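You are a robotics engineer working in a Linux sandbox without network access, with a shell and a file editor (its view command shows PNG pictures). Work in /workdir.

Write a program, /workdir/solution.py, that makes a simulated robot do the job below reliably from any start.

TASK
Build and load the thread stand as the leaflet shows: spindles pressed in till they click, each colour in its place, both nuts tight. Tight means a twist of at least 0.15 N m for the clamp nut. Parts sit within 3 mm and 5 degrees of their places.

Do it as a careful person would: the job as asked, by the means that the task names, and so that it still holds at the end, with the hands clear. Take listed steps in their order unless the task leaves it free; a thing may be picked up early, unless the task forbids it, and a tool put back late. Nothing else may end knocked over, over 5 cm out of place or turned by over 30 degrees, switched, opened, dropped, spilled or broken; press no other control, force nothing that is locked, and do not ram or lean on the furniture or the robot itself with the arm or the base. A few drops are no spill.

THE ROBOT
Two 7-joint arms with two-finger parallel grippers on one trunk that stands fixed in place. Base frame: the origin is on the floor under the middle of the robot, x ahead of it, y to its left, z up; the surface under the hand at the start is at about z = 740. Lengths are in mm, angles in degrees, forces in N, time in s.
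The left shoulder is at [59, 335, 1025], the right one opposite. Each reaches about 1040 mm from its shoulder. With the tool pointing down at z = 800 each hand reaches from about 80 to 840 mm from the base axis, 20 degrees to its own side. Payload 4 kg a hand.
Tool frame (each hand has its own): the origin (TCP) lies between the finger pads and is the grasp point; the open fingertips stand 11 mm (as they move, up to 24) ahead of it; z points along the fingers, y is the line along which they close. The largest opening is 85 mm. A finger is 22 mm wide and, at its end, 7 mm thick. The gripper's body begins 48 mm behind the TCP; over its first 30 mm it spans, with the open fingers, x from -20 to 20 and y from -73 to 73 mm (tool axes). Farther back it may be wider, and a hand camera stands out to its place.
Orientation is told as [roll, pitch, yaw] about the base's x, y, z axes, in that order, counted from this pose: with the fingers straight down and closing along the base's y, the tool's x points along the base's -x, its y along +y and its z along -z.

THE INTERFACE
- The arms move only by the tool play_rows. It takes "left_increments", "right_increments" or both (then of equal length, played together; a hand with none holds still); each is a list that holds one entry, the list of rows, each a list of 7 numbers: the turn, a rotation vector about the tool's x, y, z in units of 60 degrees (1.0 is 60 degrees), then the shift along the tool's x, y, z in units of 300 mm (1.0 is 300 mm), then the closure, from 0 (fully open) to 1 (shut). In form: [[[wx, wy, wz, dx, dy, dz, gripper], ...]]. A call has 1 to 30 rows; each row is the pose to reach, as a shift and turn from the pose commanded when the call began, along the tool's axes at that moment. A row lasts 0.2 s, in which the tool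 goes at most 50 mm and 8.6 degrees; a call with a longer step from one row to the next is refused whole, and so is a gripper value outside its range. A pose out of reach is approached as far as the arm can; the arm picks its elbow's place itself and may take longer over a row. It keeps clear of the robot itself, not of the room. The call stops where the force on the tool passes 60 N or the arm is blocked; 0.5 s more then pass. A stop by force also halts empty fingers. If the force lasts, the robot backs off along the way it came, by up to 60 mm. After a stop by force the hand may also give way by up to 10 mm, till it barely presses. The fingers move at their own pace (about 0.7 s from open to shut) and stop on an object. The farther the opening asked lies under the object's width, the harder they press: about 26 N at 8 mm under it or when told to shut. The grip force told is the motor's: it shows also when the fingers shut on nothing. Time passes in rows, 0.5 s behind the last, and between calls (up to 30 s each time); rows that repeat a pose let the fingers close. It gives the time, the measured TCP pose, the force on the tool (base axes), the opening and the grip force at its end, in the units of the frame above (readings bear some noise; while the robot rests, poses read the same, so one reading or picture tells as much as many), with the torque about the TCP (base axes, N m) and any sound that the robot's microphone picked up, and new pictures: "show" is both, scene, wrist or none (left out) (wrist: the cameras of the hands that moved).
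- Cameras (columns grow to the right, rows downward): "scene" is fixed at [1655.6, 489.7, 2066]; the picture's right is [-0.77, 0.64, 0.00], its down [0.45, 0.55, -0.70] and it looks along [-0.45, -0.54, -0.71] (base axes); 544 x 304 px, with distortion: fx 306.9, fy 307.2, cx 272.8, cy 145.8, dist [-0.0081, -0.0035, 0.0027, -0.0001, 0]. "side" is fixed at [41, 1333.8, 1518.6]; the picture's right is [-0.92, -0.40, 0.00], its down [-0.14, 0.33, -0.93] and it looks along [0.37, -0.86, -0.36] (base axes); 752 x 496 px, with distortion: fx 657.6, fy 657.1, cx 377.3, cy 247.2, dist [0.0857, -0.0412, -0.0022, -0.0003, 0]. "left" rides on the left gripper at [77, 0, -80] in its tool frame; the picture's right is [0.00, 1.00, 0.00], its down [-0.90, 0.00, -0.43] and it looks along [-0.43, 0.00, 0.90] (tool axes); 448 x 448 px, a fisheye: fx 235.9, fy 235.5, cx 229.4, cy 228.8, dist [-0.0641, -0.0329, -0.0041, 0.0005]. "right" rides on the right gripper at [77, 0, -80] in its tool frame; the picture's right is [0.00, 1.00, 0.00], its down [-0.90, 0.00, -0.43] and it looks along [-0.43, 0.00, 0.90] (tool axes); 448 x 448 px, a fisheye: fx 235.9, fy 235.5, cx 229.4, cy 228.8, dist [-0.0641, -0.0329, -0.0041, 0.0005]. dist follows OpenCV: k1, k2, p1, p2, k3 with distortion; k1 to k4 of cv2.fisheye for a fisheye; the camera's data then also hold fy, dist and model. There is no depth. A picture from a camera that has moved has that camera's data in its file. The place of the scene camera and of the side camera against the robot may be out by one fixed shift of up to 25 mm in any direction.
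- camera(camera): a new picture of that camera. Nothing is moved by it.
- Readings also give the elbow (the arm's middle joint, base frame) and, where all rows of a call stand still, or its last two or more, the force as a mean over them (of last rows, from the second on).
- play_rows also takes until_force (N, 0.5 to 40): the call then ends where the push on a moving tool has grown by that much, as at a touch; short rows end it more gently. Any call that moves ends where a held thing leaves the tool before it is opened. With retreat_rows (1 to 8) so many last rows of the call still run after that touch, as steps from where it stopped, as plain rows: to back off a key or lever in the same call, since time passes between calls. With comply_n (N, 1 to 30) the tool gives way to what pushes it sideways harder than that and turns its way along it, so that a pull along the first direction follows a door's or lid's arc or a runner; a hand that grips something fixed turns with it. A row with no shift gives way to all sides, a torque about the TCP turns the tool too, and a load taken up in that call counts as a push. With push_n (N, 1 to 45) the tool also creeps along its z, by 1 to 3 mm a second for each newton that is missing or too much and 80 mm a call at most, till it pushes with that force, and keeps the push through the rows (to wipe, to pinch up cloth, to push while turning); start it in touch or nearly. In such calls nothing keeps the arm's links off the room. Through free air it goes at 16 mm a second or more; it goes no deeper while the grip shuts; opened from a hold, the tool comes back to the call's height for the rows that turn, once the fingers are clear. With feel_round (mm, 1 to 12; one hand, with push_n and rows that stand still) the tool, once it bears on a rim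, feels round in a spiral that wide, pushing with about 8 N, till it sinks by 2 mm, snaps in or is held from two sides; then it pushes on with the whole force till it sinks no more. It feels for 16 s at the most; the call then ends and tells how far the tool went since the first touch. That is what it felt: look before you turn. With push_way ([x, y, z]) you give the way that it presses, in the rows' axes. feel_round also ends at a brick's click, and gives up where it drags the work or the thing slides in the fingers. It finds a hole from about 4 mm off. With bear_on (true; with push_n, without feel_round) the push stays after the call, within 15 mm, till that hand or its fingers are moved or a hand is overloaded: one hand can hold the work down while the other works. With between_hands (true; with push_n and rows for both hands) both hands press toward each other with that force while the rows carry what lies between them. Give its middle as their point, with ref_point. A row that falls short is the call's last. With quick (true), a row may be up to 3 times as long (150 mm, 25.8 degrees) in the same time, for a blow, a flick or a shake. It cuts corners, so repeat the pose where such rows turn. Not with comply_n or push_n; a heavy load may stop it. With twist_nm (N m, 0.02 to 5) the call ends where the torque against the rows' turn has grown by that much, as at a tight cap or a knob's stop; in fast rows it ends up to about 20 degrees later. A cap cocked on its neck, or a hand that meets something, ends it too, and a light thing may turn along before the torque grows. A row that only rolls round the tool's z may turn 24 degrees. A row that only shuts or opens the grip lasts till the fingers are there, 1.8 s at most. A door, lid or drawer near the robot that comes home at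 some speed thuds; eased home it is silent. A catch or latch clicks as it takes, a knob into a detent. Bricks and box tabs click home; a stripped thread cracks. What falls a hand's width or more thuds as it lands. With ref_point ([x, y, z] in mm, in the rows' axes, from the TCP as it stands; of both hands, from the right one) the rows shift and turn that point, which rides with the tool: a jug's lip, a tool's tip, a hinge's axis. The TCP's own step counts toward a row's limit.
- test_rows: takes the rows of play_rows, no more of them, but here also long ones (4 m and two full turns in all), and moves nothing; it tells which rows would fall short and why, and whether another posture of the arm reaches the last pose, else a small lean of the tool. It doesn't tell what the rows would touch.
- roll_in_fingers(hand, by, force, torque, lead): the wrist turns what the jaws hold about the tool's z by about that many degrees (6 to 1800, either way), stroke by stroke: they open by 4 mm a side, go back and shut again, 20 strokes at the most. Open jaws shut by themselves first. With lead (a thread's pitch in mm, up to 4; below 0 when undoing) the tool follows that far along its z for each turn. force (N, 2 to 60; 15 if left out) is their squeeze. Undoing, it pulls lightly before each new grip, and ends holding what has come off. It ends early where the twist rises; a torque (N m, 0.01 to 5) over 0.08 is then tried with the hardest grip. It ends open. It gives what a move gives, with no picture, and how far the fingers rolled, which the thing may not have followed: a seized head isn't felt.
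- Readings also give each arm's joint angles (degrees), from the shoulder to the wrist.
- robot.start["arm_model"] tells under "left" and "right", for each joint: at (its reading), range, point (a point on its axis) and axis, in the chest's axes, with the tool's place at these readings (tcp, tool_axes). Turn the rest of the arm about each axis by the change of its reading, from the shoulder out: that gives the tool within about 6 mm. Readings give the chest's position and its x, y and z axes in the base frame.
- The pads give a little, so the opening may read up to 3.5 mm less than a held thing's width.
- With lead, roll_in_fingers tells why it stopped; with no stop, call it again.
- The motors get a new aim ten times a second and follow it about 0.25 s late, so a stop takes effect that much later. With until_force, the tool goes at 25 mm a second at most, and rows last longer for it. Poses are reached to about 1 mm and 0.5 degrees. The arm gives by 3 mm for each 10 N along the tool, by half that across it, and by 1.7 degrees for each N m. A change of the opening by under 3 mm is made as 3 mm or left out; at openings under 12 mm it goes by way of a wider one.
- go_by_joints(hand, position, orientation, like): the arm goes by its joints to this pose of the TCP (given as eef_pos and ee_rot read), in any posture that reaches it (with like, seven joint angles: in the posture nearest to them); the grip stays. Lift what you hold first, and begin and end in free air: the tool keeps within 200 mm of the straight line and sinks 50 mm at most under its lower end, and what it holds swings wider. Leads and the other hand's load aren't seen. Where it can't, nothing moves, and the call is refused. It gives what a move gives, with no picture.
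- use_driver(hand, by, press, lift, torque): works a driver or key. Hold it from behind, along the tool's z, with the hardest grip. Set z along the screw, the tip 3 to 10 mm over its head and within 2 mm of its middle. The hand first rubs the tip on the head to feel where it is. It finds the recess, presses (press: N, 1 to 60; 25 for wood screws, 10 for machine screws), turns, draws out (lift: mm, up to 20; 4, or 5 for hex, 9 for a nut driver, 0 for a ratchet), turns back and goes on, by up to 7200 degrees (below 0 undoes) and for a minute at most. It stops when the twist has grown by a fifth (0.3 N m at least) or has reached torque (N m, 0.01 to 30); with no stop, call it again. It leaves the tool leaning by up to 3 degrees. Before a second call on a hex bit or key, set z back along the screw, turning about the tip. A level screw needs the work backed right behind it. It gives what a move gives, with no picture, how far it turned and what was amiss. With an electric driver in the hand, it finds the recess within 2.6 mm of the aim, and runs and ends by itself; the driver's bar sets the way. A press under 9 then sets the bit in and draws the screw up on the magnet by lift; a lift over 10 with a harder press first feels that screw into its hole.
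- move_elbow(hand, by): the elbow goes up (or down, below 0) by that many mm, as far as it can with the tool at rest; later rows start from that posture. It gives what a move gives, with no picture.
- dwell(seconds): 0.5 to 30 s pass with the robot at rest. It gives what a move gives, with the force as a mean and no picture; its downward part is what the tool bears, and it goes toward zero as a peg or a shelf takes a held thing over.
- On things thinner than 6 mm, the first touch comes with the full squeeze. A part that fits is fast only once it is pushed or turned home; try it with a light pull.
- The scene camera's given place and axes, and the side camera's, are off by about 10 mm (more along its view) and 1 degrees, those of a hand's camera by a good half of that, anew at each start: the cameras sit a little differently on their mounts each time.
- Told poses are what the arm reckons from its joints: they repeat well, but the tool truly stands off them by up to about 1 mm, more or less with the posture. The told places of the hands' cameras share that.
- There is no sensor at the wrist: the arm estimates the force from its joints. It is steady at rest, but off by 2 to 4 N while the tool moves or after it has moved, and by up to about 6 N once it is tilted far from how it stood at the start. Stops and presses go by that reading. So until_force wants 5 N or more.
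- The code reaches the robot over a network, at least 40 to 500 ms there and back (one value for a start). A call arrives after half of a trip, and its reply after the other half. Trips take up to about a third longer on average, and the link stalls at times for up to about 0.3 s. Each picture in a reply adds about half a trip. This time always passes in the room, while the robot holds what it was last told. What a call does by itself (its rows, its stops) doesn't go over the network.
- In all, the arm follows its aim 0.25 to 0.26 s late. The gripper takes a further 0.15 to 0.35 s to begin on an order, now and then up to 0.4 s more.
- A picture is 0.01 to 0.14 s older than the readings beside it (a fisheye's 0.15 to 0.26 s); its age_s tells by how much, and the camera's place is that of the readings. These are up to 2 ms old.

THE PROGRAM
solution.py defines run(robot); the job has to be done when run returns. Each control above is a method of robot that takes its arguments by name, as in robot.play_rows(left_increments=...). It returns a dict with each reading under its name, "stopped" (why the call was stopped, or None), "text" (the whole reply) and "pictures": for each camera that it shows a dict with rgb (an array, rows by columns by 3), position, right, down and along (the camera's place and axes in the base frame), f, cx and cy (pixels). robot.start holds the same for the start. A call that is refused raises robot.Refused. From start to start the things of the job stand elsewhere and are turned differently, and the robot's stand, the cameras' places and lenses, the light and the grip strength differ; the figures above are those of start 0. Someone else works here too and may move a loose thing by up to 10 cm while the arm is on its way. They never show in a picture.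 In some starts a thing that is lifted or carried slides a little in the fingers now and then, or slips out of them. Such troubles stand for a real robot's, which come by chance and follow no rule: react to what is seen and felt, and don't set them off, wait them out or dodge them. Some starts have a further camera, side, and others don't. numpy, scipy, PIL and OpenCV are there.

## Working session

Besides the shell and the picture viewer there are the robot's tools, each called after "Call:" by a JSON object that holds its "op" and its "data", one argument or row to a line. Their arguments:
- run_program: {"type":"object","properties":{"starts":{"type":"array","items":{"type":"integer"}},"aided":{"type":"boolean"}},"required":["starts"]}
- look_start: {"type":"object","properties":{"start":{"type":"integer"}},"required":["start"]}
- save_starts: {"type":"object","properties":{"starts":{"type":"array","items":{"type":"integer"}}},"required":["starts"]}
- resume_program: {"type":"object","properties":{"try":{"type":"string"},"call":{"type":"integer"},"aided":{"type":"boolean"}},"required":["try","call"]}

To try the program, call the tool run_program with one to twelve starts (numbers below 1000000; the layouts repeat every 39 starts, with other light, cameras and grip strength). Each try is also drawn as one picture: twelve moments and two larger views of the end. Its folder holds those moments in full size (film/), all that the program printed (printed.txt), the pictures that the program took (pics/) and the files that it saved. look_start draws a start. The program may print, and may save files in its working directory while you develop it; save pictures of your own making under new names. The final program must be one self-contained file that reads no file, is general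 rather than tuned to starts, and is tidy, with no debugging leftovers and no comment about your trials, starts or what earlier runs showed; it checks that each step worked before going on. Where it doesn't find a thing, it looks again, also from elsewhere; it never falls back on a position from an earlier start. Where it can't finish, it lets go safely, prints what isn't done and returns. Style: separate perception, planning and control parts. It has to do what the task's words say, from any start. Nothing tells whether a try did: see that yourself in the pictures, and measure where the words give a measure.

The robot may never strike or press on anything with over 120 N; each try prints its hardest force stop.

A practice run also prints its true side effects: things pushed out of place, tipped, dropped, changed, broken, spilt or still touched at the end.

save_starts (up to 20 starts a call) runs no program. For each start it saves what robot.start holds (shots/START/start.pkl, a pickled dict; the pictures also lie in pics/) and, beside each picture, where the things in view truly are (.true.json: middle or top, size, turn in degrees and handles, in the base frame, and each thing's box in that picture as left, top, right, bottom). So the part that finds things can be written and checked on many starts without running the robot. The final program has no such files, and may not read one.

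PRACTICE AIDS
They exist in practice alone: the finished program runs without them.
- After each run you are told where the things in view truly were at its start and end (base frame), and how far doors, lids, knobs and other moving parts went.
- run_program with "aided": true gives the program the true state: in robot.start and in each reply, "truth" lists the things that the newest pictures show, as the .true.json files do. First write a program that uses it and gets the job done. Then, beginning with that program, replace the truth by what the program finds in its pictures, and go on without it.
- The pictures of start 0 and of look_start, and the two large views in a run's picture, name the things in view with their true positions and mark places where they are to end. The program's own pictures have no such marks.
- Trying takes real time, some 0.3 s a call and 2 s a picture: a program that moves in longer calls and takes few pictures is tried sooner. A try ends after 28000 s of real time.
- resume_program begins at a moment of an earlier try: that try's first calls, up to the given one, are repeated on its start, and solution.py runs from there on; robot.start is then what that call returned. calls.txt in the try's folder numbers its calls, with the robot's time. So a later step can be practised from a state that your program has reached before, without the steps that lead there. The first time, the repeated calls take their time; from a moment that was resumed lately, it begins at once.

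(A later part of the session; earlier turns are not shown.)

View /workdir/v/a.png

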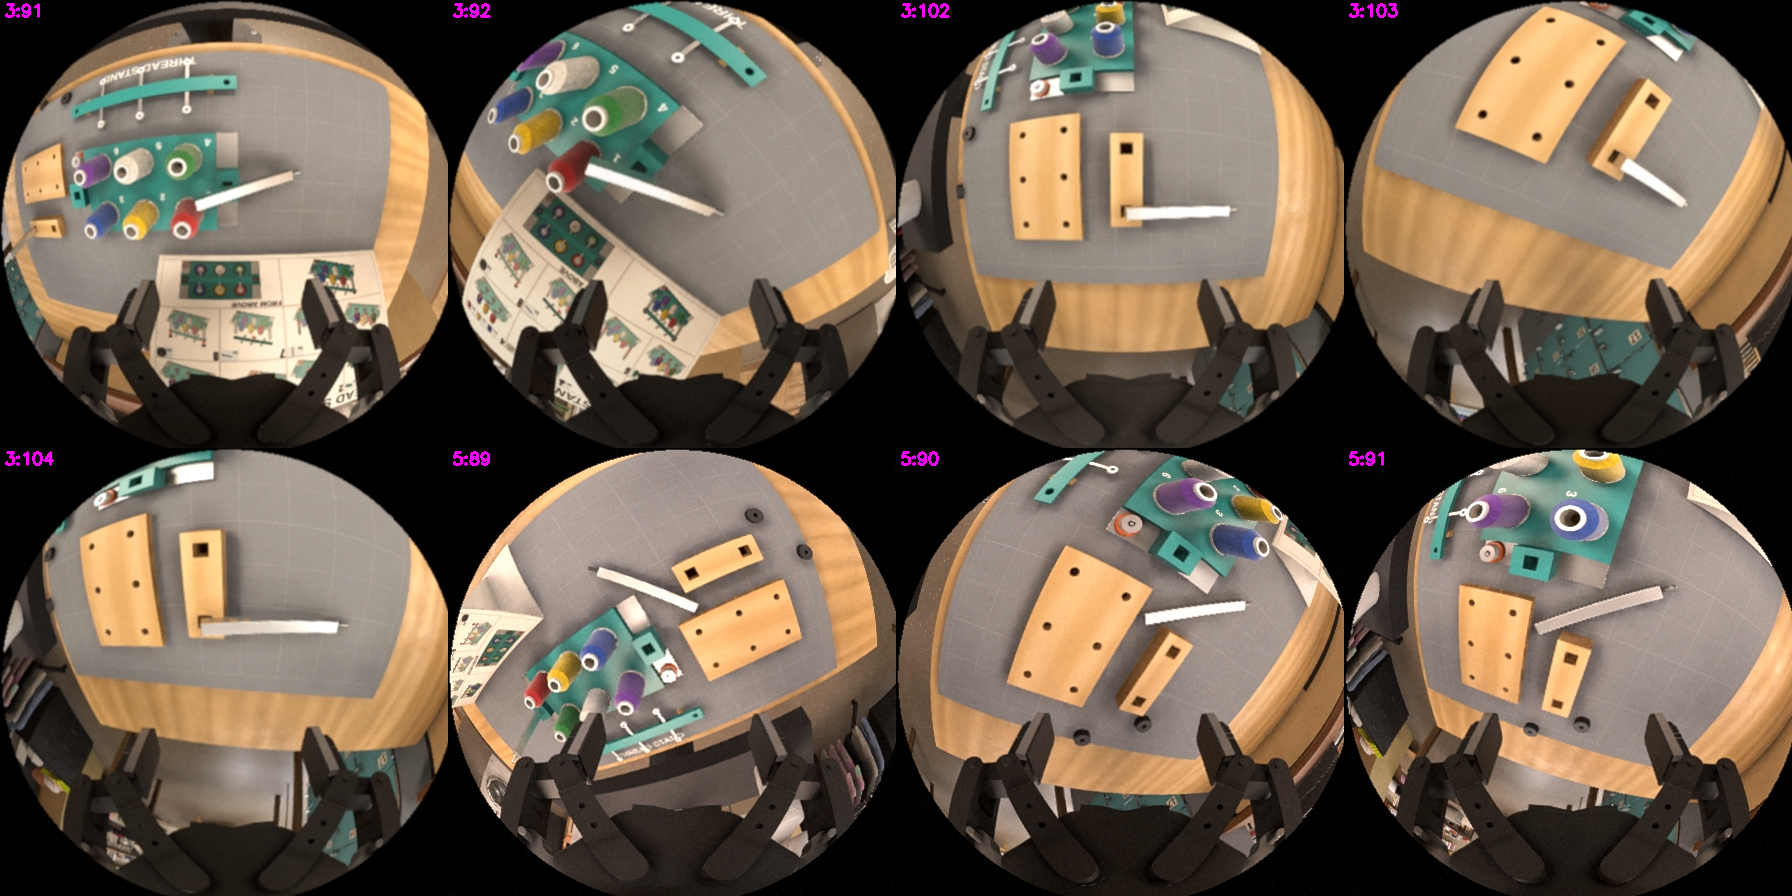

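```bash
cd /workdir && ls && wc -l src/* && cat build.sh && cat src/a_geometry.py src/b_hand.py src/b_kit.py
```

```text
P.py
ba.py
build.sh
cal0.pkl
cal12.pkl
cal12b.pkl
clean.py
common.py
lg.sh
mk.sh
mock.py
mock0.py
off.pkl
old
pics
runs
shots
show.py
solution.py
src
start0
t1.py
t10.py
t11.py
t12.py
t13.py
t14.py
t15.py
t16.py
t17.py
t18.py
t19.py
t2.py
t3.py
t4.py
t5.py
t6.py
t7.py
t8.py
t9.py
tmp
v
  214 src/a_geometry.py
   51 src/b_hand.py
  158 src/b_kit.py
  113 src/c_scene.py
  376 src/c_sight.py
  246 src/d_grasp.py
  239 src/d_motion.py
   91 src/dev.py
  113 src/f_arm.py
  295 src/g_job.py
 1896 total
#!/bin/bash
# build.sh [dev]: joins the parts into solution.py
cd /workdir/src; cat a_geometry.py b_hand.py b_kit.py c_sight.py c_scene.py d_motion.py d_grasp.py f_arm.py g_job.py > ../clean.py
cp ../clean.py ../solution.py
for x in "$@"; do cat $x.py >> ../solution.py; done
wc -l ../solution.py
"""Builds and loads the thread stand in the order of its leaflet.

Lengths are in mm, angles in degrees, forces in N. A pose is a 4 x 4 matrix, in the robot's base
frame unless its name says otherwise. The file has five parts: geometry, the kit, perception,
planning and control.
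"""
import re
from dataclasses import dataclass, field
from functools import cached_property, lru_cache

import cv2
import numpy as np
from scipy import ndimage
from scipy.optimize import least_squares
from scipy.spatial.transform import Rotation

# ======================================================================================
# Geometry
# ======================================================================================

X, Y, UP = np.eye(3)
TOOL_DOWN = np.diag([-1.0, 1.0, -1.0])
HANDS = ("left", "right")


def dot(a, b):
    return np.einsum("...i,...i->...", a, b)


def cross(a, b):
    return a[..., [1, 2, 0]] * b[..., [2, 0, 1]] - a[..., [2, 0, 1]] * b[..., [1, 2, 0]]


def norm(v):
    return np.sqrt(dot(v, v))


def unit(v):
    v = np.asarray(v, float)
    return v / (norm(v)[..., None] + 1e-12)


def angle_between(a, b):
    return np.degrees(np.arccos(np.clip(dot(unit(a), unit(b)), -1, 1)))


def angle_about(axis, a, b):
    """The signed turn about an axis that takes direction a to direction b."""
    across = dot(a, b) - dot(a, axis) * dot(b, axis)
    return np.degrees(np.arctan2(dot(axis, cross(a, b)), across))


def direction(azimuth, tilt=90.0):
    """The unit vector that leans by tilt from the vertical toward the azimuth."""
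    a, t = np.radians(azimuth), np.radians(tilt)
    return np.array([np.cos(a) * np.sin(t), np.sin(a) * np.sin(t), np.cos(t)])


def pose_of(position=(0, 0, 0), rotation=np.eye(3)):
    pose = np.eye(4)
    pose[:3, :3], pose[:3, 3] = rotation, position
    return pose


def turn(axis, degrees=1.0):
    return pose_of(rotation=cv2.Rodrigues(np.radians(axis) * degrees)[0])


def turn_about(point, axis, degrees):
    pose = turn(axis, degrees)
    return shifted(pose, point - pose[:3, :3] @ point)


def turn_vector(rotation):
    return Rotation.from_matrix(rotation[:3, :3]).as_rotvec(degrees=True)


def inverse(pose):
    return np.linalg.inv(pose)


def shifted(pose, by):
    moved = np.array(pose, float)
    moved[..., :3, 3] += by
    return moved


def nudged(pose, change):
    """The pose after a shift (change[:3]) and a turn (change[3:6]) in its own axes."""
    return pose @ shifted(turn(change[3:6]), change[:3])


def apply(pose, points):
    return np.asarray(points, float) @ pose[:3, :3].T + pose[:3, 3]


def axis_pose(origin, axis):
    """A pose with z along the axis and y level."""
    axis = unit(axis)
    y = unit(cross(UP, axis)) if abs(axis[2]) < 0.9999 else unit(cross(axis, X))
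    return pose_of(origin, np.stack([cross(y, axis), y, axis], axis=1))


def blend(start, end, share):
    step = turn(turn_vector(inverse(start) @ end), share)
    return shifted(start @ step, share * (end[:3, 3] - start[:3, 3]))


def grid(*axes):
    return np.stack(np.meshgrid(*axes, indexing="ij"), axis=-1).reshape(-1, len(axes)).astype(float)


def spread(low, high, spacing):
    """Evenly spaced values from low to high, at most that far apart."""
    return np.linspace(low, high, int(np.ceil(abs(high - low) / spacing)) + 1)


def ramp(value, none, full):
    """Rises from 0 to 1 as the value goes from none to full."""
    return np.clip((value - none) / (full - none), 0, 1)


def circle(count):
    angles = 2 * np.pi * np.arange(count) / count
    return np.stack([np.cos(angles), np.sin(angles), 0 * angles], axis=1)


@dataclass
class Solid:
    """A box, or a round body about its own z, given by its middle and its half sizes.

    A round body has a radius at either end; rays meet it as if both were the greater one.
    """
    pose: np.ndarray
    half: np.ndarray
    radii: tuple = ()

    def moved(self, pose):
        return Solid(pose @ self.pose, self.half, self.radii)

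    def corners(self):
        return apply(self.pose, grid((-1, 1), (-1, 1), (-1, 1)) * self.half)

    def vertices(self):
        if not self.radii:
            return self.corners()
        rings = [radius * circle(32) + end * self.half[2] * UP for radius, end in zip(self.radii, (-1, 1))]
        return apply(self.pose, np.vstack(rings))

    def skin(self, spacing):
        """Points all over the surface."""
        x, y, z = (spread(-half, half, spacing) for half in self.half)
        if self.radii:
            rings = list(zip(np.linspace(*self.radii, len(z)), z))
            rings += [(r, h) for rim, h in (rings[0], rings[-1]) for r in spread(0, rim, spacing)[:-1]]
            points = np.vstack([r * circle(int(6.3 * r / spacing) + 1) + h * UP for r, h in rings])
        else:
            points = grid(x, y, z)
            points = points[np.isclose(np.abs(points), self.half).any(1)]
        return apply(self.pose, points)

    def entry(self, origins, ways, grow=0.0):
        """After how many of its ways each ray meets the solid; infinite where it misses."""
        start = (origins - self.pose[:3, 3]) @ self.pose[:3, :3]
        way = ways @ self.pose[:3, :3] + 1e-7
        half = self.half + grow
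        one, other = (-half - start) / way, (half - start) / way
        enter, leave = np.minimum(one, other).max(-1), np.maximum(one, other).min(-1)
        if self.radii:
            start, way = start[..., :2], way[..., :2]
            nearest = -dot(start, way) / dot(way, way)
            room = (half[0] ** 2 - dot(start, start)) / dot(way, way) + nearest ** 2
            chord = np.sqrt(np.maximum(room, 0))
            enter, leave = np.maximum(enter, nearest - chord), np.minimum(leave, nearest + chord)
        return np.where((enter < leave) & (leave > 0), enter, np.inf)


def box(x, y, z):
    """A box between the given bounds on each axis."""
    bounds = np.array([x, y, z], float)
    return Solid(pose_of(bounds.mean(1)), np.ptp(bounds, axis=1) / 2)


def cylinder(radius, z, x=0.0, y=0.0, top_radius=None):
    radii = (radius, radius if top_radius is None else top_radius)
    return Solid(pose_of((x, y, np.mean(z))), np.array([max(radii), max(radii), np.ptp(z) / 2]), radii)


def beam(start, end, width, thickness):
    """A box from one point to another in the y-z plane, so wide along x."""
    along = unit(np.subtract(end, start))
    pose = pose_of(np.add(start, end) / 2, np.stack([X, cross(along, X), along], axis=1))
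    return Solid(pose, np.array([width, thickness, norm(np.subtract(end, start))]) / 2)


def near_line(solids, start, end, reach):
    """Those of the solids that may come within reach of the line from start to end."""
    middles = np.reshape([solid.pose[:3, 3] for solid in solids], (-1, 3)) - start
    along = np.clip(middles @ unit(end - start), 0, norm(end - start))
    apart = norm(middles - np.outer(along, unit(end - start)))
    return [solid for solid, distance in zip(solids, apart) if distance < reach + np.linalg.norm(solid.half)]


def height_under(solids, points):
    """The height at which something that sinks from each of the points first meets one of the solids."""
    return points[..., 2] - np.min([solid.entry(points, -UP) for solid in solids], axis=0)


def hidden(solids, eye, points, grow=0.0):
    """Which of the points lie behind one of the solids, seen from the eye."""
    ways, covered = points - eye, np.zeros(points.shape[:-1], bool)
    for solid in solids:
        covered |= solid.entry(eye, ways, grow) < 1
    return covered


# ======================================================================================
# The hand and the kit
# ======================================================================================

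FULL_GAP = 85.0
PAD_WIDTH, PAD_LENGTH = 22.0, 37.5
FINGER_MARGINS = (2.5, 1.8)
LENS_IN_TOOL = np.array([77.0, 0.0, -80.0])
PALM = box((-20, 20), (-32, 32), (-110, -48))
HAND_BODY = [PALM, box((-20, 20), (-73, 73), (-98, -72)), cylinder(43, (-250, -92)),
             box((66, 99), (-22, 22), (-118, -84)), box((30, 90), (-20, 20), (-150, -105)),
             box((-52, -25), (-25, 25), (-123, -87)), box((0, 86), (-48, 48), (-174, -143)),
             cylinder(62, (-370, -250))]


def fingertip(gap):
    """How far the fingertips stand ahead of the TCP at an opening."""
    return np.sqrt(57.15 ** 2 - (gap / 2 - 4.9) ** 2) - 32.6


def both_sides(solids):
    return solids + [solid.moved(turn(UP, 180)) for solid in solids]


def finger_ends(gap):
    y, tip = gap / 2, fingertip(gap)
    return both_sides([box((-PAD_WIDTH / 2, PAD_WIDTH / 2), (y, y + 7.5), (tip - PAD_LENGTH, tip)),
                       beam((0, y + 7, tip - 7), (0, y + 10, tip - 44), 18, 9)])


def finger_links(gap):
    y, tip = gap / 2, fingertip(gap)
    return both_sides([beam((0, y + 10, tip - 42), (0, y + 26, tip - 50), 24, 13),
                       beam((0, y + 23, tip - 43), (0, 67, -86), 28, 14),
                       beam((0, y + 8, tip - 37), (0, 13, -88), 39, 13)])


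def skin_of(solids, spacing):
    return np.vstack([solid.skin(spacing) for solid in solids])


@lru_cache(maxsize=None)
def hand_shape(gap, coarse=False):
    """Points on the hand, in groups with the room that each wants beside it and under it."""
    wide = 5 if coarse else 1
    return ((skin_of(finger_ends(gap), 4.5 * wide), *FINGER_MARGINS),
            (skin_of(finger_links(gap), 9 * wide), 5.0, 3.0),
            (skin_of(HAND_BODY[:-1], 16 * wide), 10.0, 7.0),
            (skin_of(HAND_BODY[-1:], 28 * wide), 20.0, 15.0))


TABLE, MAT_TOP, BASE_TOP = 740.0, 752.0, 770.0
LOOSE_TOP, POST_TOP = 830.0, 940.0      # no loose part and no post reaches higher
TINTS = {"red": (0.55, 0.23, 0.22), "yellow": (0.47, 0.40, 0.13), "blue": (0.23, 0.29, 0.48),
         "green": (0.27, 0.46, 0.27), "purple": (0.34, 0.24, 0.42), "teal": (0.19, 0.41, 0.40),
         "orange": (0.52, 0.31, 0.17), "wood": (0.42, 0.345, 0.235), "grey": (0.333, 0.333, 0.333)}
LOOKS = [*TINTS, "dark", "pale", "paper"]


@dataclass(eq=False)
class Grip:
    """A way to hold a kind: the pads close along the y of a frame and bear on a stretch of its z."""
    width: float
    span: tuple
    frame: np.ndarray = field(default_factory=pose_of)
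    cost: float = 0.0


@dataclass(eq=False)
class Kind:
    """What a kind of thing is like. Its own z points up when it is in its place."""
    name: str
    look: str
    solids: list
    openings: list = ()             # flat solids that show dark from the side of their z
    extras: list = ()               # solids that take up room but are no part of its outline
    tilts: tuple = (0,)             # the leans in which it rests on a level face
    propped: tuple = ()             # the leans in which it rests across an edge
    levels: tuple = ()              # for a thing that lies flat, the heights on which it can lie
    twins: int = 0                  # how many turns about its z look alike; 0 for a round thing
    reversible: bool = False        # whether it is the same upside down
    grips: tuple = ()               # those without a cost will do for fitting it, the others only for shifting it
    set_down: tuple = ((0, 0),)     # pairs of a lean in which it may be let go and the one in which it then rests

    @cached_property
    def vertices(self):
        return np.vstack([solid.vertices() for solid in self.solids])

    @cached_property
    def middle(self):
        return (self.vertices.min(0) + self.vertices.max(0)) / 2

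    @cached_property
    def size(self):
        return norm(np.ptp(self.vertices, axis=0))

    @cached_property
    def skin(self):
        return skin_of([*self.solids, *self.extras], 5.0)

    @cached_property
    def symmetries(self):
        """The motions, in its own frame, after which it looks the same."""
        turns = [turn(UP, angle) for angle in np.arange(0, 360, 360 / (self.twins or 36))]
        flips = [turn_about(self.middle, Y, angle) for angle in (0, 180)[:1 + self.reversible]]
        return np.array([flip @ spin for flip in flips for spin in turns])


@dataclass(eq=False)
class Thing:
    kind: Kind
    pose: np.ndarray
    support: float = 0.0            # the share of its outline that the pictures bear out
    views: list = ()                # the pictures that show it where it is

    @property
    def solids(self):
        return [solid.moved(self.pose) for solid in (*self.kind.solids, *self.kind.extras)]

    @property
    def middle(self):
        return apply(self.pose, self.kind.middle)

    @property
    def tilt(self):
        return angle_between(self.pose[:3, 2], UP)

    def like(self, pose):
        """Of the poses that look the same as its own, the one that is turned most like the given one."""
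        twins = self.pose @ self.kind.symmetries
        twin = twins[np.argmax((twins[:, :3, :3] * pose[:3, :3]).sum((1, 2)))]
        return twin if self.kind.twins else twin @ turn(UP, angle_about(twin[:3, 2], twin[:3, 1], pose[:3, 1]))


def opening(radius, z, x=0.0, y=0.0, facing=1):
    return cylinder(radius, (0, 0)).moved(shifted(turn(X, 90 - 90 * facing), (x, y, z)))


def cone(colour):
    solids = [cylinder(22, (0, 3)), cylinder(21, (3, 55), top_radius=18),
              cylinder(18, (55, 63), top_radius=12), cylinder(11, (63, 68))]
    return Kind(f"{colour} cone", "pale" if colour == "white" else colour, solids,
                [opening(7, 68), opening(7, 0, facing=-1)], tilts=(0, 94),
                grips=CONE_GRIPS, set_down=((0, 0), (94, 94)))


def ring(name, look, radius, bore):
    return Kind(name, look, [cylinder(radius, (0, 12))], [opening(bore, 12), opening(bore, 0, facing=-1)],
                tilts=(0, 90), propped=(42,), reversible=True, set_down=((0, 0), (20, 0), (35, 0), (90, 90)),
                grips=[Grip(2 * radius, (0, 12)), Grip(12, (0, radius), shifted(ALONG_AXIS, 6 * UP), cost=3)])


# Places on the base, as the leaflet shows them: x toward its back row, y toward hole 1.
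HOLES = grid((40, -40), (72, 0, -72), (0,))
THREADS = ("red", "yellow", "blue", "green", "white", "purple")
SOCKETS = grid((0,), (128, -128), (-14,))
SEAT = np.array([-58.0, -128.0, -6.0])
FLANGE, SHOULDER, BAR_THICKNESS = 4.0, 150.0, 8.0

ALONG_AXIS = turn(X, 90)
CONE_GRIPS = [Grip(38.5, (30, 55))]
CONES = [cone(colour) for colour in THREADS]
BOBBIN, NUT = ring("bobbin", "pale", 10.4, 3.3), ring("nut", "dark", 12.5, 3.0)
SPINDLE = Kind("spindle", "dark",
               [cylinder(3.85, (-11, 0)), cylinder(17, (0, FLANGE)), cylinder(6.45, (FLANGE, 39)),
                cylinder(6.45, (39, 48), top_radius=3.5)],
               tilts=(0, 39, 106), propped=(86, 121), set_down=((39, 39), (106, 106)),
               grips=[Grip(12.9, (FLANGE, 39)), Grip(34, (0, FLANGE), cost=3),
                      Grip(FLANGE, (9, 17), shifted(ALONG_AXIS, FLANGE / 2 * UP), cost=4)])
POST = Kind("post", "pale", [box((-7, 7), (-7, 7), (0, SHOULDER)), cylinder(3, (SHOULDER, 169))],
            tilts=(90,), levels=(MAT_TOP, BASE_TOP), twins=4, grips=[Grip(14, (100, SHOULDER))],
            set_down=((90, 90),))
BAR = Kind("guide bar", "teal", [box((-142, 142), (-11, 11), (0, BAR_THICKNESS))],
           both_sides([opening(4, BAR_THICKNESS, x=128)]),
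           [box((x - 6.5, x + 6.5), (-46, 46), (2, BAR_THICKNESS)) for x in (-72, 0, 72)],
           levels=(MAT_TOP, MAT_TOP + 10), twins=2,
           grips=[Grip(22, (0, BAR_THICKNESS), pose_of(36 * X))])
BAR_REST = Kind("bar rest", "wood", both_sides([box((95, 105), (-15, 15), (-10, 0))]))

BASE = Kind("base", "teal", [box((-75, 75), (-110, 110), (-14, 0)), *both_sides([box((-22, 22), (112, 144), (-14, 15))])],
            [opening(4, 0, x, y) for x, y, _ in HOLES] + both_sides([box((-7.3, 7.3), (120.7, 135.3), (15, 15))]),
            [box((-75, 75), (-145, 145), (-18, -14)), cylinder(14, (-14, SEAT[2]), *SEAT[:2]),
             cylinder(2.5, (SEAT[2], SEAT[2] + 13), *SEAT[:2])], levels=(BASE_TOP - 14,), twins=2)
MAT = Kind("mat", "grey", [box((-262, 262), (-430, 430), (0, MAT_TOP - TABLE))], levels=(TABLE,), twins=2)
RACK = Kind("rack", "wood", [box((-54, 54), (-87.5, 87.5), (0, 12))],
            [opening(4.5, 12, x, y) for x, y in grid((-31, 31), (-65, 0, 65))], levels=(MAT_TOP,), twins=2)
HOLDER = Kind("post holder", "wood", [box((-20, 20), (-60, 60), (0, 26))], levels=(MAT_TOP,), twins=2)
HOLDER_PLACES = grid((0,), (40, -40), (0,))
LEAFLET = Kind("leaflet", "paper", [box((-97, 97), (-210, 210), (0, 2))], levels=(MAT_TOP,), twins=2,
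               extras=[beam((0, -97, 2), (0, 97, 250), 420, 4).moved(turn(UP, -90))])


@dataclass
class Step:
    """One part to be fitted, and its pose on the base."""
    name: str
    kind: Kind
    place: np.ndarray


SIDES = list(zip(HANDS, SOCKETS))
STEPS = [*(Step(f"spindle {number}", SPINDLE, pose_of(hole)) for number, hole in enumerate(HOLES, 1)),
         Step("the bobbin", BOBBIN, pose_of(SEAT)),
         *(Step(f"the {kind.name}", kind, pose_of(hole + FLANGE * UP)) for kind, hole in zip(CONES, HOLES)),
         *(Step(f"the {side} post", POST, pose_of(socket)) for side, socket in SIDES),
         Step("the guide bar", BAR, shifted(turn(UP, 90), SOCKETS.mean(0) + SHOULDER * UP)),
         *(Step(f"the {side} nut", NUT, pose_of(socket + (SHOULDER + BAR_THICKNESS) * UP)) for side, socket in SIDES)]
```

```bash
cd /workdir && cat src/c_sight.py
```

```text
# ======================================================================================
# Perception
# ======================================================================================

DOUBTFUL, LIKELY, SURE = 0.42, 0.6, 0.78


class View:
    """A picture from a hand's fisheye camera, with the camera's place and what the hand hides."""
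    FIELD = 208
    SHRINK = 4

    def __init__(self, picture, hand, tool, gap, mount, bench):
        axes = np.transpose([picture[name] for name in ("right", "down", "along")])
        self.told = pose_of(picture["position"], Rotation.from_matrix(axes).as_matrix())
        self.focus = np.array([picture["f"], picture["fy"]])
        self.centre = np.array([picture["cx"], picture["cy"]])
        self.distortion = np.r_[picture["dist"][::-1], 1.0]
        self.rgb = np.ascontiguousarray(picture["rgb"])
        self.fingers = [solid.moved(tool) for solid in finger_ends(gap) + finger_links(gap) + [PALM]]
        self.hand, self.tool, self.bench = hand, tool, bench
        self.remount(mount)

    def remount(self, mount):
        """Corrects the camera's told place by how it truly sits on the hand."""
        self.pose = nudged(self.told, mount)
        self.eye = self.pose[:3, 3]

    def project(self, points):
        local = (points - self.eye) @ self.pose[:3, :3]
        radius = np.sqrt(local[..., 0] ** 2 + local[..., 1] ** 2) + 1e-9
        angle = np.minimum(np.arctan2(radius, local[..., 2]), 1.25)
        scale = angle * np.polyval(self.distortion, angle ** 2) / radius
        return local[..., :2] * scale[..., None] * self.focus + self.centre

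    @staticmethod
    def sample(image, pixels):
        flat = pixels.reshape(-1, pixels.shape[-2], 2).astype(np.float32)
        return cv2.remap(image, flat, None, cv2.INTER_LINEAR).reshape(pixels.shape[:-1] + image.shape[2:])

    def shows(self, point):
        return norm(point - self.eye) < 480 and self.sample(self.usable, self.project(point[None]))[0] > 0.9

    @cached_property
    def usable(self):
        """One where a pixel is within the lens's circle and not on the hand."""
        rows, columns = self.rgb.shape[:2]
        pixels = (grid(np.arange(rows // self.SHRINK), np.arange(columns // self.SHRINK))[:, ::-1] + 0.5) * self.SHRINK
        offsets, angles = (pixels - self.centre) / self.focus, np.linspace(0, 1.25, 60)
        angle = np.interp(norm(offsets), angles * np.polyval(self.distortion, angles ** 2), angles)
        rays = np.c_[unit(offsets) * np.sin(angle)[:, None], np.cos(angle)] @ self.pose[:3, :3].T
        free = (norm(pixels - self.centre) < self.FIELD) & ~hidden(self.fingers, self.eye, self.eye + 300 * rays, 2.5)
        return cv2.resize(free.reshape(rows // self.SHRINK, -1).astype(np.float32), (columns, rows))

    @cached_property
    def image(self):
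        """The picture with the grey of the mat as one."""
        image = cv2.GaussianBlur(self.rgb.astype(np.float32), (0, 0), 0.7)
        pixels = self.project(self.bench)
        colours = self.sample(image, pixels)[self.sample(self.usable, pixels) > 0.9]
        greys = colours[(np.ptp(colours, axis=1) < 0.22 * colours.max(1)) & (colours.max(1) > 70)]
        return image / (np.median(greys, axis=0) if len(greys) > 15 else np.float32(135))

    @cached_property
    def likeness(self):
        """For each pixel, how well it agrees with each of the looks, and then whether it is usable, up to 255."""
        value = self.image.max(2)
        shares = (self.image + 0.02) / (self.image + 0.02).sum(2, keepdims=True)
        off = {name: norm(shares - np.float32(tint)) for name, tint in TINTS.items()}
        looks = {name: ramp(off[name], 0.11, 0.055) * ramp(value, 0.3, 0.5) for name in TINTS}
        looks["wood"] = ramp(off["grey"], 0.06, 0.10) * ramp(off["wood"], 0.12, 0.08) * ramp(value, 0.8, 1.05)
        looks["grey"] = ramp(off["grey"], 0.08, 0.05)
        looks["dark"] = ramp(np.log(value + 0.02), -0.1, -1.1) * ramp(off["grey"], 0.14, 0.08)
        looks["paper"] = ramp(off["grey"], 0.09, 0.06) * ramp(value, 1.1, 1.3)
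        looks["pale"] = ramp(value, 0.8, 1.5) * ramp(off["grey"], 0.08, 0.05)
        stack = np.dstack([looks[name] for name in LOOKS] + [np.ones_like(value)])
        return (255 * stack * self.usable[..., None]).astype(np.uint8)


def outline(kind, eye, spacing):
    """Points on a kind's contour and on its openings as seen from an eye in its own frame.

    Returns the points, the way outward at each, and which of them lie on an opening.
    """
    lens = inverse(axis_pose(eye, kind.middle - eye))

    def flat(points):
        local = apply(lens, points)
        return local[:, :2] / local[:, 2:]

    facing = [solid for solid in kind.openings if dot(unit(eye - solid.pose[:3, 3]), solid.pose[:3, 2]) > 0.35]
    loops = [solid.vertices() for solid in kind.solids + facing]
    loops = [loop[cv2.convexHull(flat(loop).astype(np.float32), returnPoints=False)[:, 0]] for loop in loops]
    parts, walls = [], []
    for index, loop in enumerate(loops):
        sides = np.roll(loop, -1, axis=0) - loop
        ends = np.cumsum(norm(sides))
        walls.append(unit(cross(sides, loop - eye)))
        marks = spread(0, ends[-1], min(spacing, ends[-1] / (12 if index < len(kind.solids) else 20)))[1:] - 0.5
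        side = np.searchsorted(ends, marks)
        points = loop[side] + sides[side] - unit(sides[side]) * (ends[side] - marks)[:, None]
        parts.append((points, walls[-1][side], np.full(len(side), index >= len(kind.solids))))
    points, outward, is_opening = (np.concatenate(values) for values in zip(*parts))
    beside = points + 0.8 * outward - eye
    shown = is_opening | np.all([(beside @ wall.T).max(1) > 0 for wall in walls[:len(kind.solids)]], axis=0)
    return points[shown], outward[shown], is_opening[shown]


@lru_cache(maxsize=None)
def round_outline(kind, slant):
    """The outline of a round kind, seen at a slant to its axis from the side of its x."""
    return outline(kind, kind.middle + 300 * direction(0, slant), 5.0)


def edge_misses(view, thing, reach, blockers):
    """How far the picture's edges lie from a thing's outline, in pixels, looking within reach.

    Returns the outline's points, how each moves in the picture, the misses and the edges' strengths.
    """
    kind, pose = thing.kind, thing.pose
    spacing = max(norm(view.eye - thing.middle) / 110, kind.size / 45)
    points, outward, is_opening = outline(kind, apply(inverse(pose), view.eye), spacing)
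    points, outward = apply(pose, points), outward @ pose[:3, :3].T
    pixels = view.project(points)
    normals = unit(view.project(points + outward) - pixels)
    slopes = np.stack([dot(view.project(points + axis) - pixels, normals) for axis in np.eye(3)], axis=1)
    offsets = np.arange(-reach - 1.0, reach + 1.1, 0.5)
    lines = pixels[:, None] + offsets[:, None] * normals[:, None]
    colours = view.sample(view.image, lines)
    changes = colours[:, 2:] - colours[:, :-2]
    dark_inside = is_opening | (kind.look == "dark")
    rise = np.where(dark_inside[:, None], changes.mean(2), norm(changes) / np.sqrt(3))
    peaks = (rise[:, 1:-1] >= rise[:, :-2]) & (rise[:, 1:-1] > rise[:, 2:])
    best = np.argmax(peaks * np.tanh(rise[:, 1:-1] / (0.05 * reach)) * np.exp(-0.7 * (offsets[2:-2] / reach) ** 2), axis=1)
    before, top, after = (rise[np.arange(len(best)), best + k] for k in range(3))
    misses = offsets[2:-2][best] + 0.25 * (before - after) / np.minimum(before - 2 * top + after, -1e-6)
    strengths = ramp(top, 0.012, 0.05) * peaks[np.arange(len(best)), best]
    seen = (view.sample(view.usable, pixels + 2 * normals) > 0.9) & ~hidden(blockers, view.eye, points + outward, grow=-1.0)
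    return points[seen], slopes[seen], np.where(strengths > 0, misses, reach)[seen], strengths[seen]


def fitted(thing, views, slack, blockers=(), frame=None, reaches=(6, 4, 3, 2, 2)):
    """The thing moved so that its outline lies on the edges in the views.

    slack tells how far it may be expected to shift and to turn, along the axes of the frame.
    """
    frame = pose_of(thing.middle) if frame is None else frame
    stiffness = np.diag(1 / np.r_[slack, 0.5] ** 2)
    change, start = np.zeros(7), inverse(frame) @ thing.pose
    in_front = [near_line(blockers, view.eye, thing.middle, thing.kind.size / 2) for view in views]
    for reach in reaches:
        found = [edge_misses(view, thing, reach, solids) for view, solids in zip(views, in_front)]
        points, slopes, misses, strengths = (np.concatenate(values) for values in zip(*found))
        slopes, arms = slopes @ frame[:3, :3], apply(inverse(frame), points) - change[:3]
        rows = np.c_[slopes, np.radians(cross(arms, slopes)), np.ones(len(points))]
        misses, step = misses - change[6], np.zeros(7)
        for _ in range(4):
            weights = strengths / (1 + ((misses - rows @ step) / (0.3 * reach)) ** 2) ** 2
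            weighted = rows.T * weights / 2
            step = np.linalg.solve(weighted @ rows + stiffness, weighted @ misses - stiffness @ change)
        change += step
        thing = Thing(thing.kind, nudged(frame, change) @ start, views=views)
    borne = strengths * ramp(np.abs(misses - rows @ step), 1.3, 0.5)
    thing.support = borne.sum() / max(len(borne), 25 * len(views[:3]))
    return thing


def resting(kind, tilt, azimuth, level=0.0):
    """The pose in which a kind rests on a level with its middle over the origin."""
    pose = turn(UP, azimuth) @ turn(Y, tilt)
    lowest = apply(pose, kind.vertices)[:, 2].min() if tilt or kind.levels else 0.0
    return shifted(pose, (level - lowest) * UP - apply(pose, kind.middle) * (1, 1, 0))


def edge_field(view, lens, size, scale):
    """The view's edges on a square that faces it, as complex numbers along the way it gets brighter."""
    side = (np.arange(size) - size // 2) * scale
    pixels = view.project(apply(lens, grid(side, side, (0,))).reshape(size, size, 3))
    patch = cv2.GaussianBlur(np.log(view.sample(view.image, pixels) + 0.1), (0, 0), 0.6)
    slopes = np.gradient(patch, axis=0) + 1j * np.gradient(patch, axis=1)
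    steepest = np.take_along_axis(slopes, np.abs(slopes).argmax(2)[..., None], 2)[..., 0]
    strength = ramp(np.abs(steepest), 0.015, 0.07) * (view.sample(view.usable, pixels) > 0.9)
    return strength, steepest / (np.abs(steepest) + 1e-9)


def guesses(kind, views, places, levels, count=3):
    """The few stances, at any of the places and levels, whose outlines lie best on the views' edges."""
    size, scale = 128, 1.4
    spin = np.clip(700 / kind.size, 10, 22)
    stances = [resting(kind, tilt, azimuth) for tilt in kind.tilts + kind.propped
               for azimuth in (spread(0, 360, spin)[1:] if tilt else [0])]
    shifts = np.vstack([places + level * UP for level in levels])
    centre, scores = shifts.mean(0), np.zeros((len(stances), len(shifts)))
    for view in views:
        lens = axis_pose(centre + 15 * UP, view.eye - centre)
        strength, way = edge_field(view, lens, size, scale)
        signed, unsigned = (ndimage.gaussian_filter(strength * way ** k, 0.8).astype(np.complex64).ravel() for k in (1, 2))
        offsets = np.round((shifts - centre) @ lens[:3, :2] / scale).astype(int) @ (size, 1)
        for stance, score in zip(stances, scores):
            sight = lens[:3, 2] @ stance[:3, :3]
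            pose = shifted(stance, centre) @ turn(UP, angle_about(UP, X, sight))
            points, outward, is_opening = round_outline(kind, 3 * round(angle_between(sight, UP) / 3))
            cells = (np.round(apply(inverse(lens) @ pose, points)[:, :2] / scale).astype(int) + size // 2) @ (size, 1)
            normals = (outward @ pose[:3, :3].T @ lens[:3, :2] @ (1, -1j)).astype(np.complex64)
            share = 0.6 * (is_opening | (kind.look == "dark")).astype(np.float32)
            cells = cells + offsets[:, None]
            agreement = dot(share * normals, signed.take(cells, mode="clip")) + dot((1 - share) * normals ** 2, unsigned.take(cells, mode="clip"))
            score += agreement.real / len(points) / len(views)
    chosen = []
    for index in np.argsort(-scores.max(1)):
        thing = Thing(kind, shifted(stances[index], shifts[scores[index].argmax()]), scores[index].max())
        if len(chosen) < count and all(angle_between(thing.pose[:3, 2], other.pose[:3, 2]) > 22 for other in chosen):
            chosen.append(thing)
    return [thing for thing in chosen if thing.support > max(0.22, 0.7 * chosen[0].support)]


def settled(thing, views, others):
    """A loose thing fitted to the views. One that is near a stance of rest is set on what lies under it."""
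    kind = thing.kind
    if thing.tilt > 1:
        thing = fitted(thing, views, (8, 8, 6, 15, 15, 15), others)
    if kind.reversible and thing.tilt > 90:
        thing.pose = turn_about(thing.middle, thing.pose[:3, 0], 180) @ thing.pose
    tilt = min((0, *kind.tilts), key=lambda tilt: abs(tilt - thing.tilt))
    pose = turn_about(thing.middle, unit(cross(thing.pose[:3, 2], UP)), thing.tilt - tilt) @ thing.pose
    feet = apply(pose, kind.skin if kind.levels else kind.vertices if tilt else np.zeros((1, 3)))
    feet = feet[feet[:, 2] < feet[:, 2].min() + 1]
    ground = height_under(near_line(others, thing.middle, thing.middle + UP, kind.size), feet + 14 * UP)
    rise = np.clip(ground.max() - feet[:, 2].min(), -14, 14) if kind.tilts[0] == 0 or tilt else 0.0
    if abs(thing.tilt - tilt) > (8 if tilt else 12) or tilt and (np.ptp(ground) > 1 or abs(rise) > 5):
        return thing
    return fitted(Thing(kind, shifted(pose, rise * UP)), views, (8, 8, 0.1, 0.05, 0.05, 8 if tilt else 3), others)


def is_plausible(thing, views, others):
    """Whether the thing has the colour of its kind and is not sunk into something else."""
    skin = apply(thing.pose, thing.kind.skin[thing.kind.skin[:, 2] >= 0])
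    shares = np.mean([view.sample(view.likeness, view.project(skin)).mean(0) for view in views], axis=0) / 255
    colours = {look: shares[LOOKS.index(look)] for look in THREADS if look in LOOKS}
    colour = max(colours, key=colours.get) if max(colours.values()) > 0.15 else None
    sunk = np.zeros(len(skin), bool)
    for solid in near_line(others, thing.middle, thing.middle + UP, thing.kind.size / 2):
        sunk |= solid.entry(skin, UP, grow=-2.5) < 0
    return colour == (thing.kind.look if thing.kind.look in colours else None) and sunk.mean() < 0.08


def nearest_views(views, point, count):
    return sorted((view for view in views if view.shows(point)), key=lambda view: norm(view.eye - point))[:count]


class Search:
    """Looks for things within an area by laying the views over each other at various heights."""

    def __init__(self, views, centre, half, step=2.5):
        self.views, self.step = views, step
        shape = np.ceil(2 * np.asarray(half) / step).astype(int) + 1
        self.cells = grid(*map(np.arange, shape), (0,)).reshape(*shape, 3) * step + np.r_[centre[:2] - half, 0]
        self.open = np.ones(shape, bool)
        self._layers = {}

    def layer(self, look, level):
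        """A likeness on a level plane, as a mean over the views that gives near ones more weight."""
        level = 2 * self.step * round(level / (2 * self.step))
        if level not in self._layers:
            points, total = self.cells + level * UP, 0
            for view in self.views:
                weights = np.minimum(300 ** 2 / dot(points - view.eye, points - view.eye), 2).astype(np.float32) ** 2
                total = total + view.sample(view.likeness, view.project(points)) * weights[..., None]
            self._layers[level] = total[..., :-1] / (total[..., -1:] + 12)
        return np.ascontiguousarray(self._layers[level][..., LOOKS.index(look)])

    def rule_out(self, solids):
        """Nothing else is looked for under or over these solids."""
        for solid in solids:
            near = norm(self.cells[..., :2] - solid.pose[:2, 3]) < norm(solid.half) + 6
            self.open[near] &= np.isinf(solid.entry(self.cells[near] + 2000 * UP, -UP, grow=4.0))

    def flat_thing(self, kind, blockers=()):
        """Where the footprint of a kind that rests in only one way stands out best, fitted to the views."""
        size = kind.size
        half, options = int(size / 2 / self.step) + 6, []
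        for azimuth in spread(0, 360 / kind.twins if kind.tilts[0] == 0 else 360, max(2, 150 * self.step / size))[1:]:
            stance = resting(kind, kind.tilts[0], azimuth)
            inside = np.zeros((2 * half + 1,) * 2, np.uint8)
            for solid in kind.solids:
                corners = apply(stance, solid.vertices())[:, 1::-1] / self.step + half
                cv2.fillConvexPoly(inside, cv2.convexHull(np.round(16 * corners).astype(np.int32)), 1, shift=4)
            rim = inside - cv2.erode(inside, np.ones((7, 7)))
            around = cv2.dilate(inside, np.ones((7, 7))) - inside
            for level in kind.levels:
                layer = self.layer(kind.look, level + apply(stance, kind.solids[0].vertices())[:, 2].max())
                score = cv2.filter2D(layer, -1, rim / rim.sum() - around / around.sum(), borderType=cv2.BORDER_CONSTANT) * self.open
                options.append((score.max(), shifted(stance, self.cells.reshape(-1, 3)[score.argmax()] + level * UP)))
        thing = Thing(kind, max(options, key=lambda option: option[0])[1])
        return fitted(thing, self.views, (8, 8, 0.5 if len(kind.levels) == 1 else 5, 0.05, 0.05, 3), blockers, reaches=(8, 6, 4, 3, 2, 2))

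    def blobs(self, kind, count, ground):
        """The places where a small patch with the kind's look stands out most."""
        def patches(look, height, width):
            layer = self.layer(look, MAT_TOP + height)
            if raised.any():
                layer = np.where(raised, self.layer(look, BASE_TOP + height), layer)
            disc = cv2.getStructuringElement(cv2.MORPH_ELLIPSE, (2 * int(0.9 * width / self.step) + 1,) * 2)
            return cv2.GaussianBlur(cv2.morphologyEx(layer, cv2.MORPH_TOPHAT, disc), (0, 0), width / 5 / self.step)

        raised = self.open & (ground > BASE_TOP - 3)
        width, height = np.ptp(kind.vertices, axis=0)[[0, 2]]
        score = patches(kind.look, min(width, height) / 2, width)
        for hole in kind.openings[:1]:
            score += 0.7 * patches("dark", height, 2 * hole.half[0])
        peaks = (score == ndimage.maximum_filter(score, 9)) & (score > 0.05) & self.open
        return self.cells[peaks][np.argsort(-score[peaks])[:count]]

    def loose_things(self, kind, count, others, ground):
        """Up to so many things of a kind that may lie in any way on the ground, the surest first."""
        found, was_open = [], self.open.copy()
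        for blob in self.blobs(kind, count + int(800 / kind.size), ground):
            views = nearest_views(self.views, blob + MAT_TOP * UP, 4)
            near = self.open & (norm(self.cells - blob) < 0.3 * kind.size)
            if len(views) < 2 or near.sum() < 9:
                continue
            fits = [settled(guess, views, others)
                    for guess in guesses(kind, views, self.cells[near], np.unique(2 * np.round(ground[near] / 2)))]
            fits = [thing for thing in fits if thing.support > DOUBTFUL and is_plausible(thing, views, others)]
            if fits:
                found.append(max(fits, key=lambda thing: thing.support + 0.08 * (thing.tilt < 1)))
                self.rule_out(found[-1].solids if found[-1].support > LIKELY else [])
            if sum(thing.support > SURE for thing in found) == count:
                break
        self.open = was_open
        return sorted(found, key=lambda thing: -thing.support)[:count]


def dark_spot(view, point, radius, reach):
    """Where the dark spot of this radius that lies nearest to a point on a level face shows, or None."""
    side = spread(-reach - 2 * radius, reach + 2 * radius, 0.3)
    points = point + grid(side, side, (0,)).reshape(len(side), len(side), 3)
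    pixels = view.project(points)
    green = view.sample(view.image, pixels)[..., 1]
    ground = np.median(green)
    labels, count = ndimage.label((green < 0.55 * ground) | (view.sample(view.usable, pixels) < 0.9))
    spots = []
    for label in set(range(1, count + 1)) - set(np.r_[labels[[0, -1]].ravel(), labels[:, [0, -1]].ravel()]):
        blob = labels == label
        if 0.5 < blob.sum() * 0.3 ** 2 / (np.pi * radius ** 2) < 1.6:
            weights = ramp(green, 0.75 * ground, 0.45 * ground) * ndimage.binary_dilation(blob, iterations=6)
            spots.append(np.tensordot(weights, points, 2) / weights.sum())
    return view.project(min(spots, key=lambda spot: norm(spot - point))) if spots else None


def calibrate(views, base):
    """From one hand's views of the base's holes: the base's pose, and how the camera sits on the hand.

    Returns None if the holes do not show or do not agree.
    """
    spots = HOLES - 1.1 * UP
    slack = np.array([8, 8, 8, 1, 1, 1, 100, 100, 0.8, 30])

    def unpack(values):
        for view in views:
            view.remount(values[:6])
        return nudged(base, np.r_[values[6:9], 0, 0, values[9]]), values[:6]

    def misses(values):
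        pose, _ = unpack(values)
        return np.concatenate([view.project(apply(pose, spot)) - pixel for view, spot, pixel in seen] + [0.4 * values / slack])

    values = np.zeros(len(slack))
    for reach in (22, 8, 4):
        pose, _ = unpack(values)
        seen = [(view, spot, dark_spot(view, apply(pose, spot), 4.0, reach)) for view in views for spot in spots]
        seen = [sighting for sighting in seen if sighting[2] is not None]
        values = least_squares(misses, values, loss="soft_l1", f_scale=0.5, x_scale=slack).x
    return unpack(values) if len(seen) >= 18 and np.median(np.abs(misses(values))) < 0.5 else None
```

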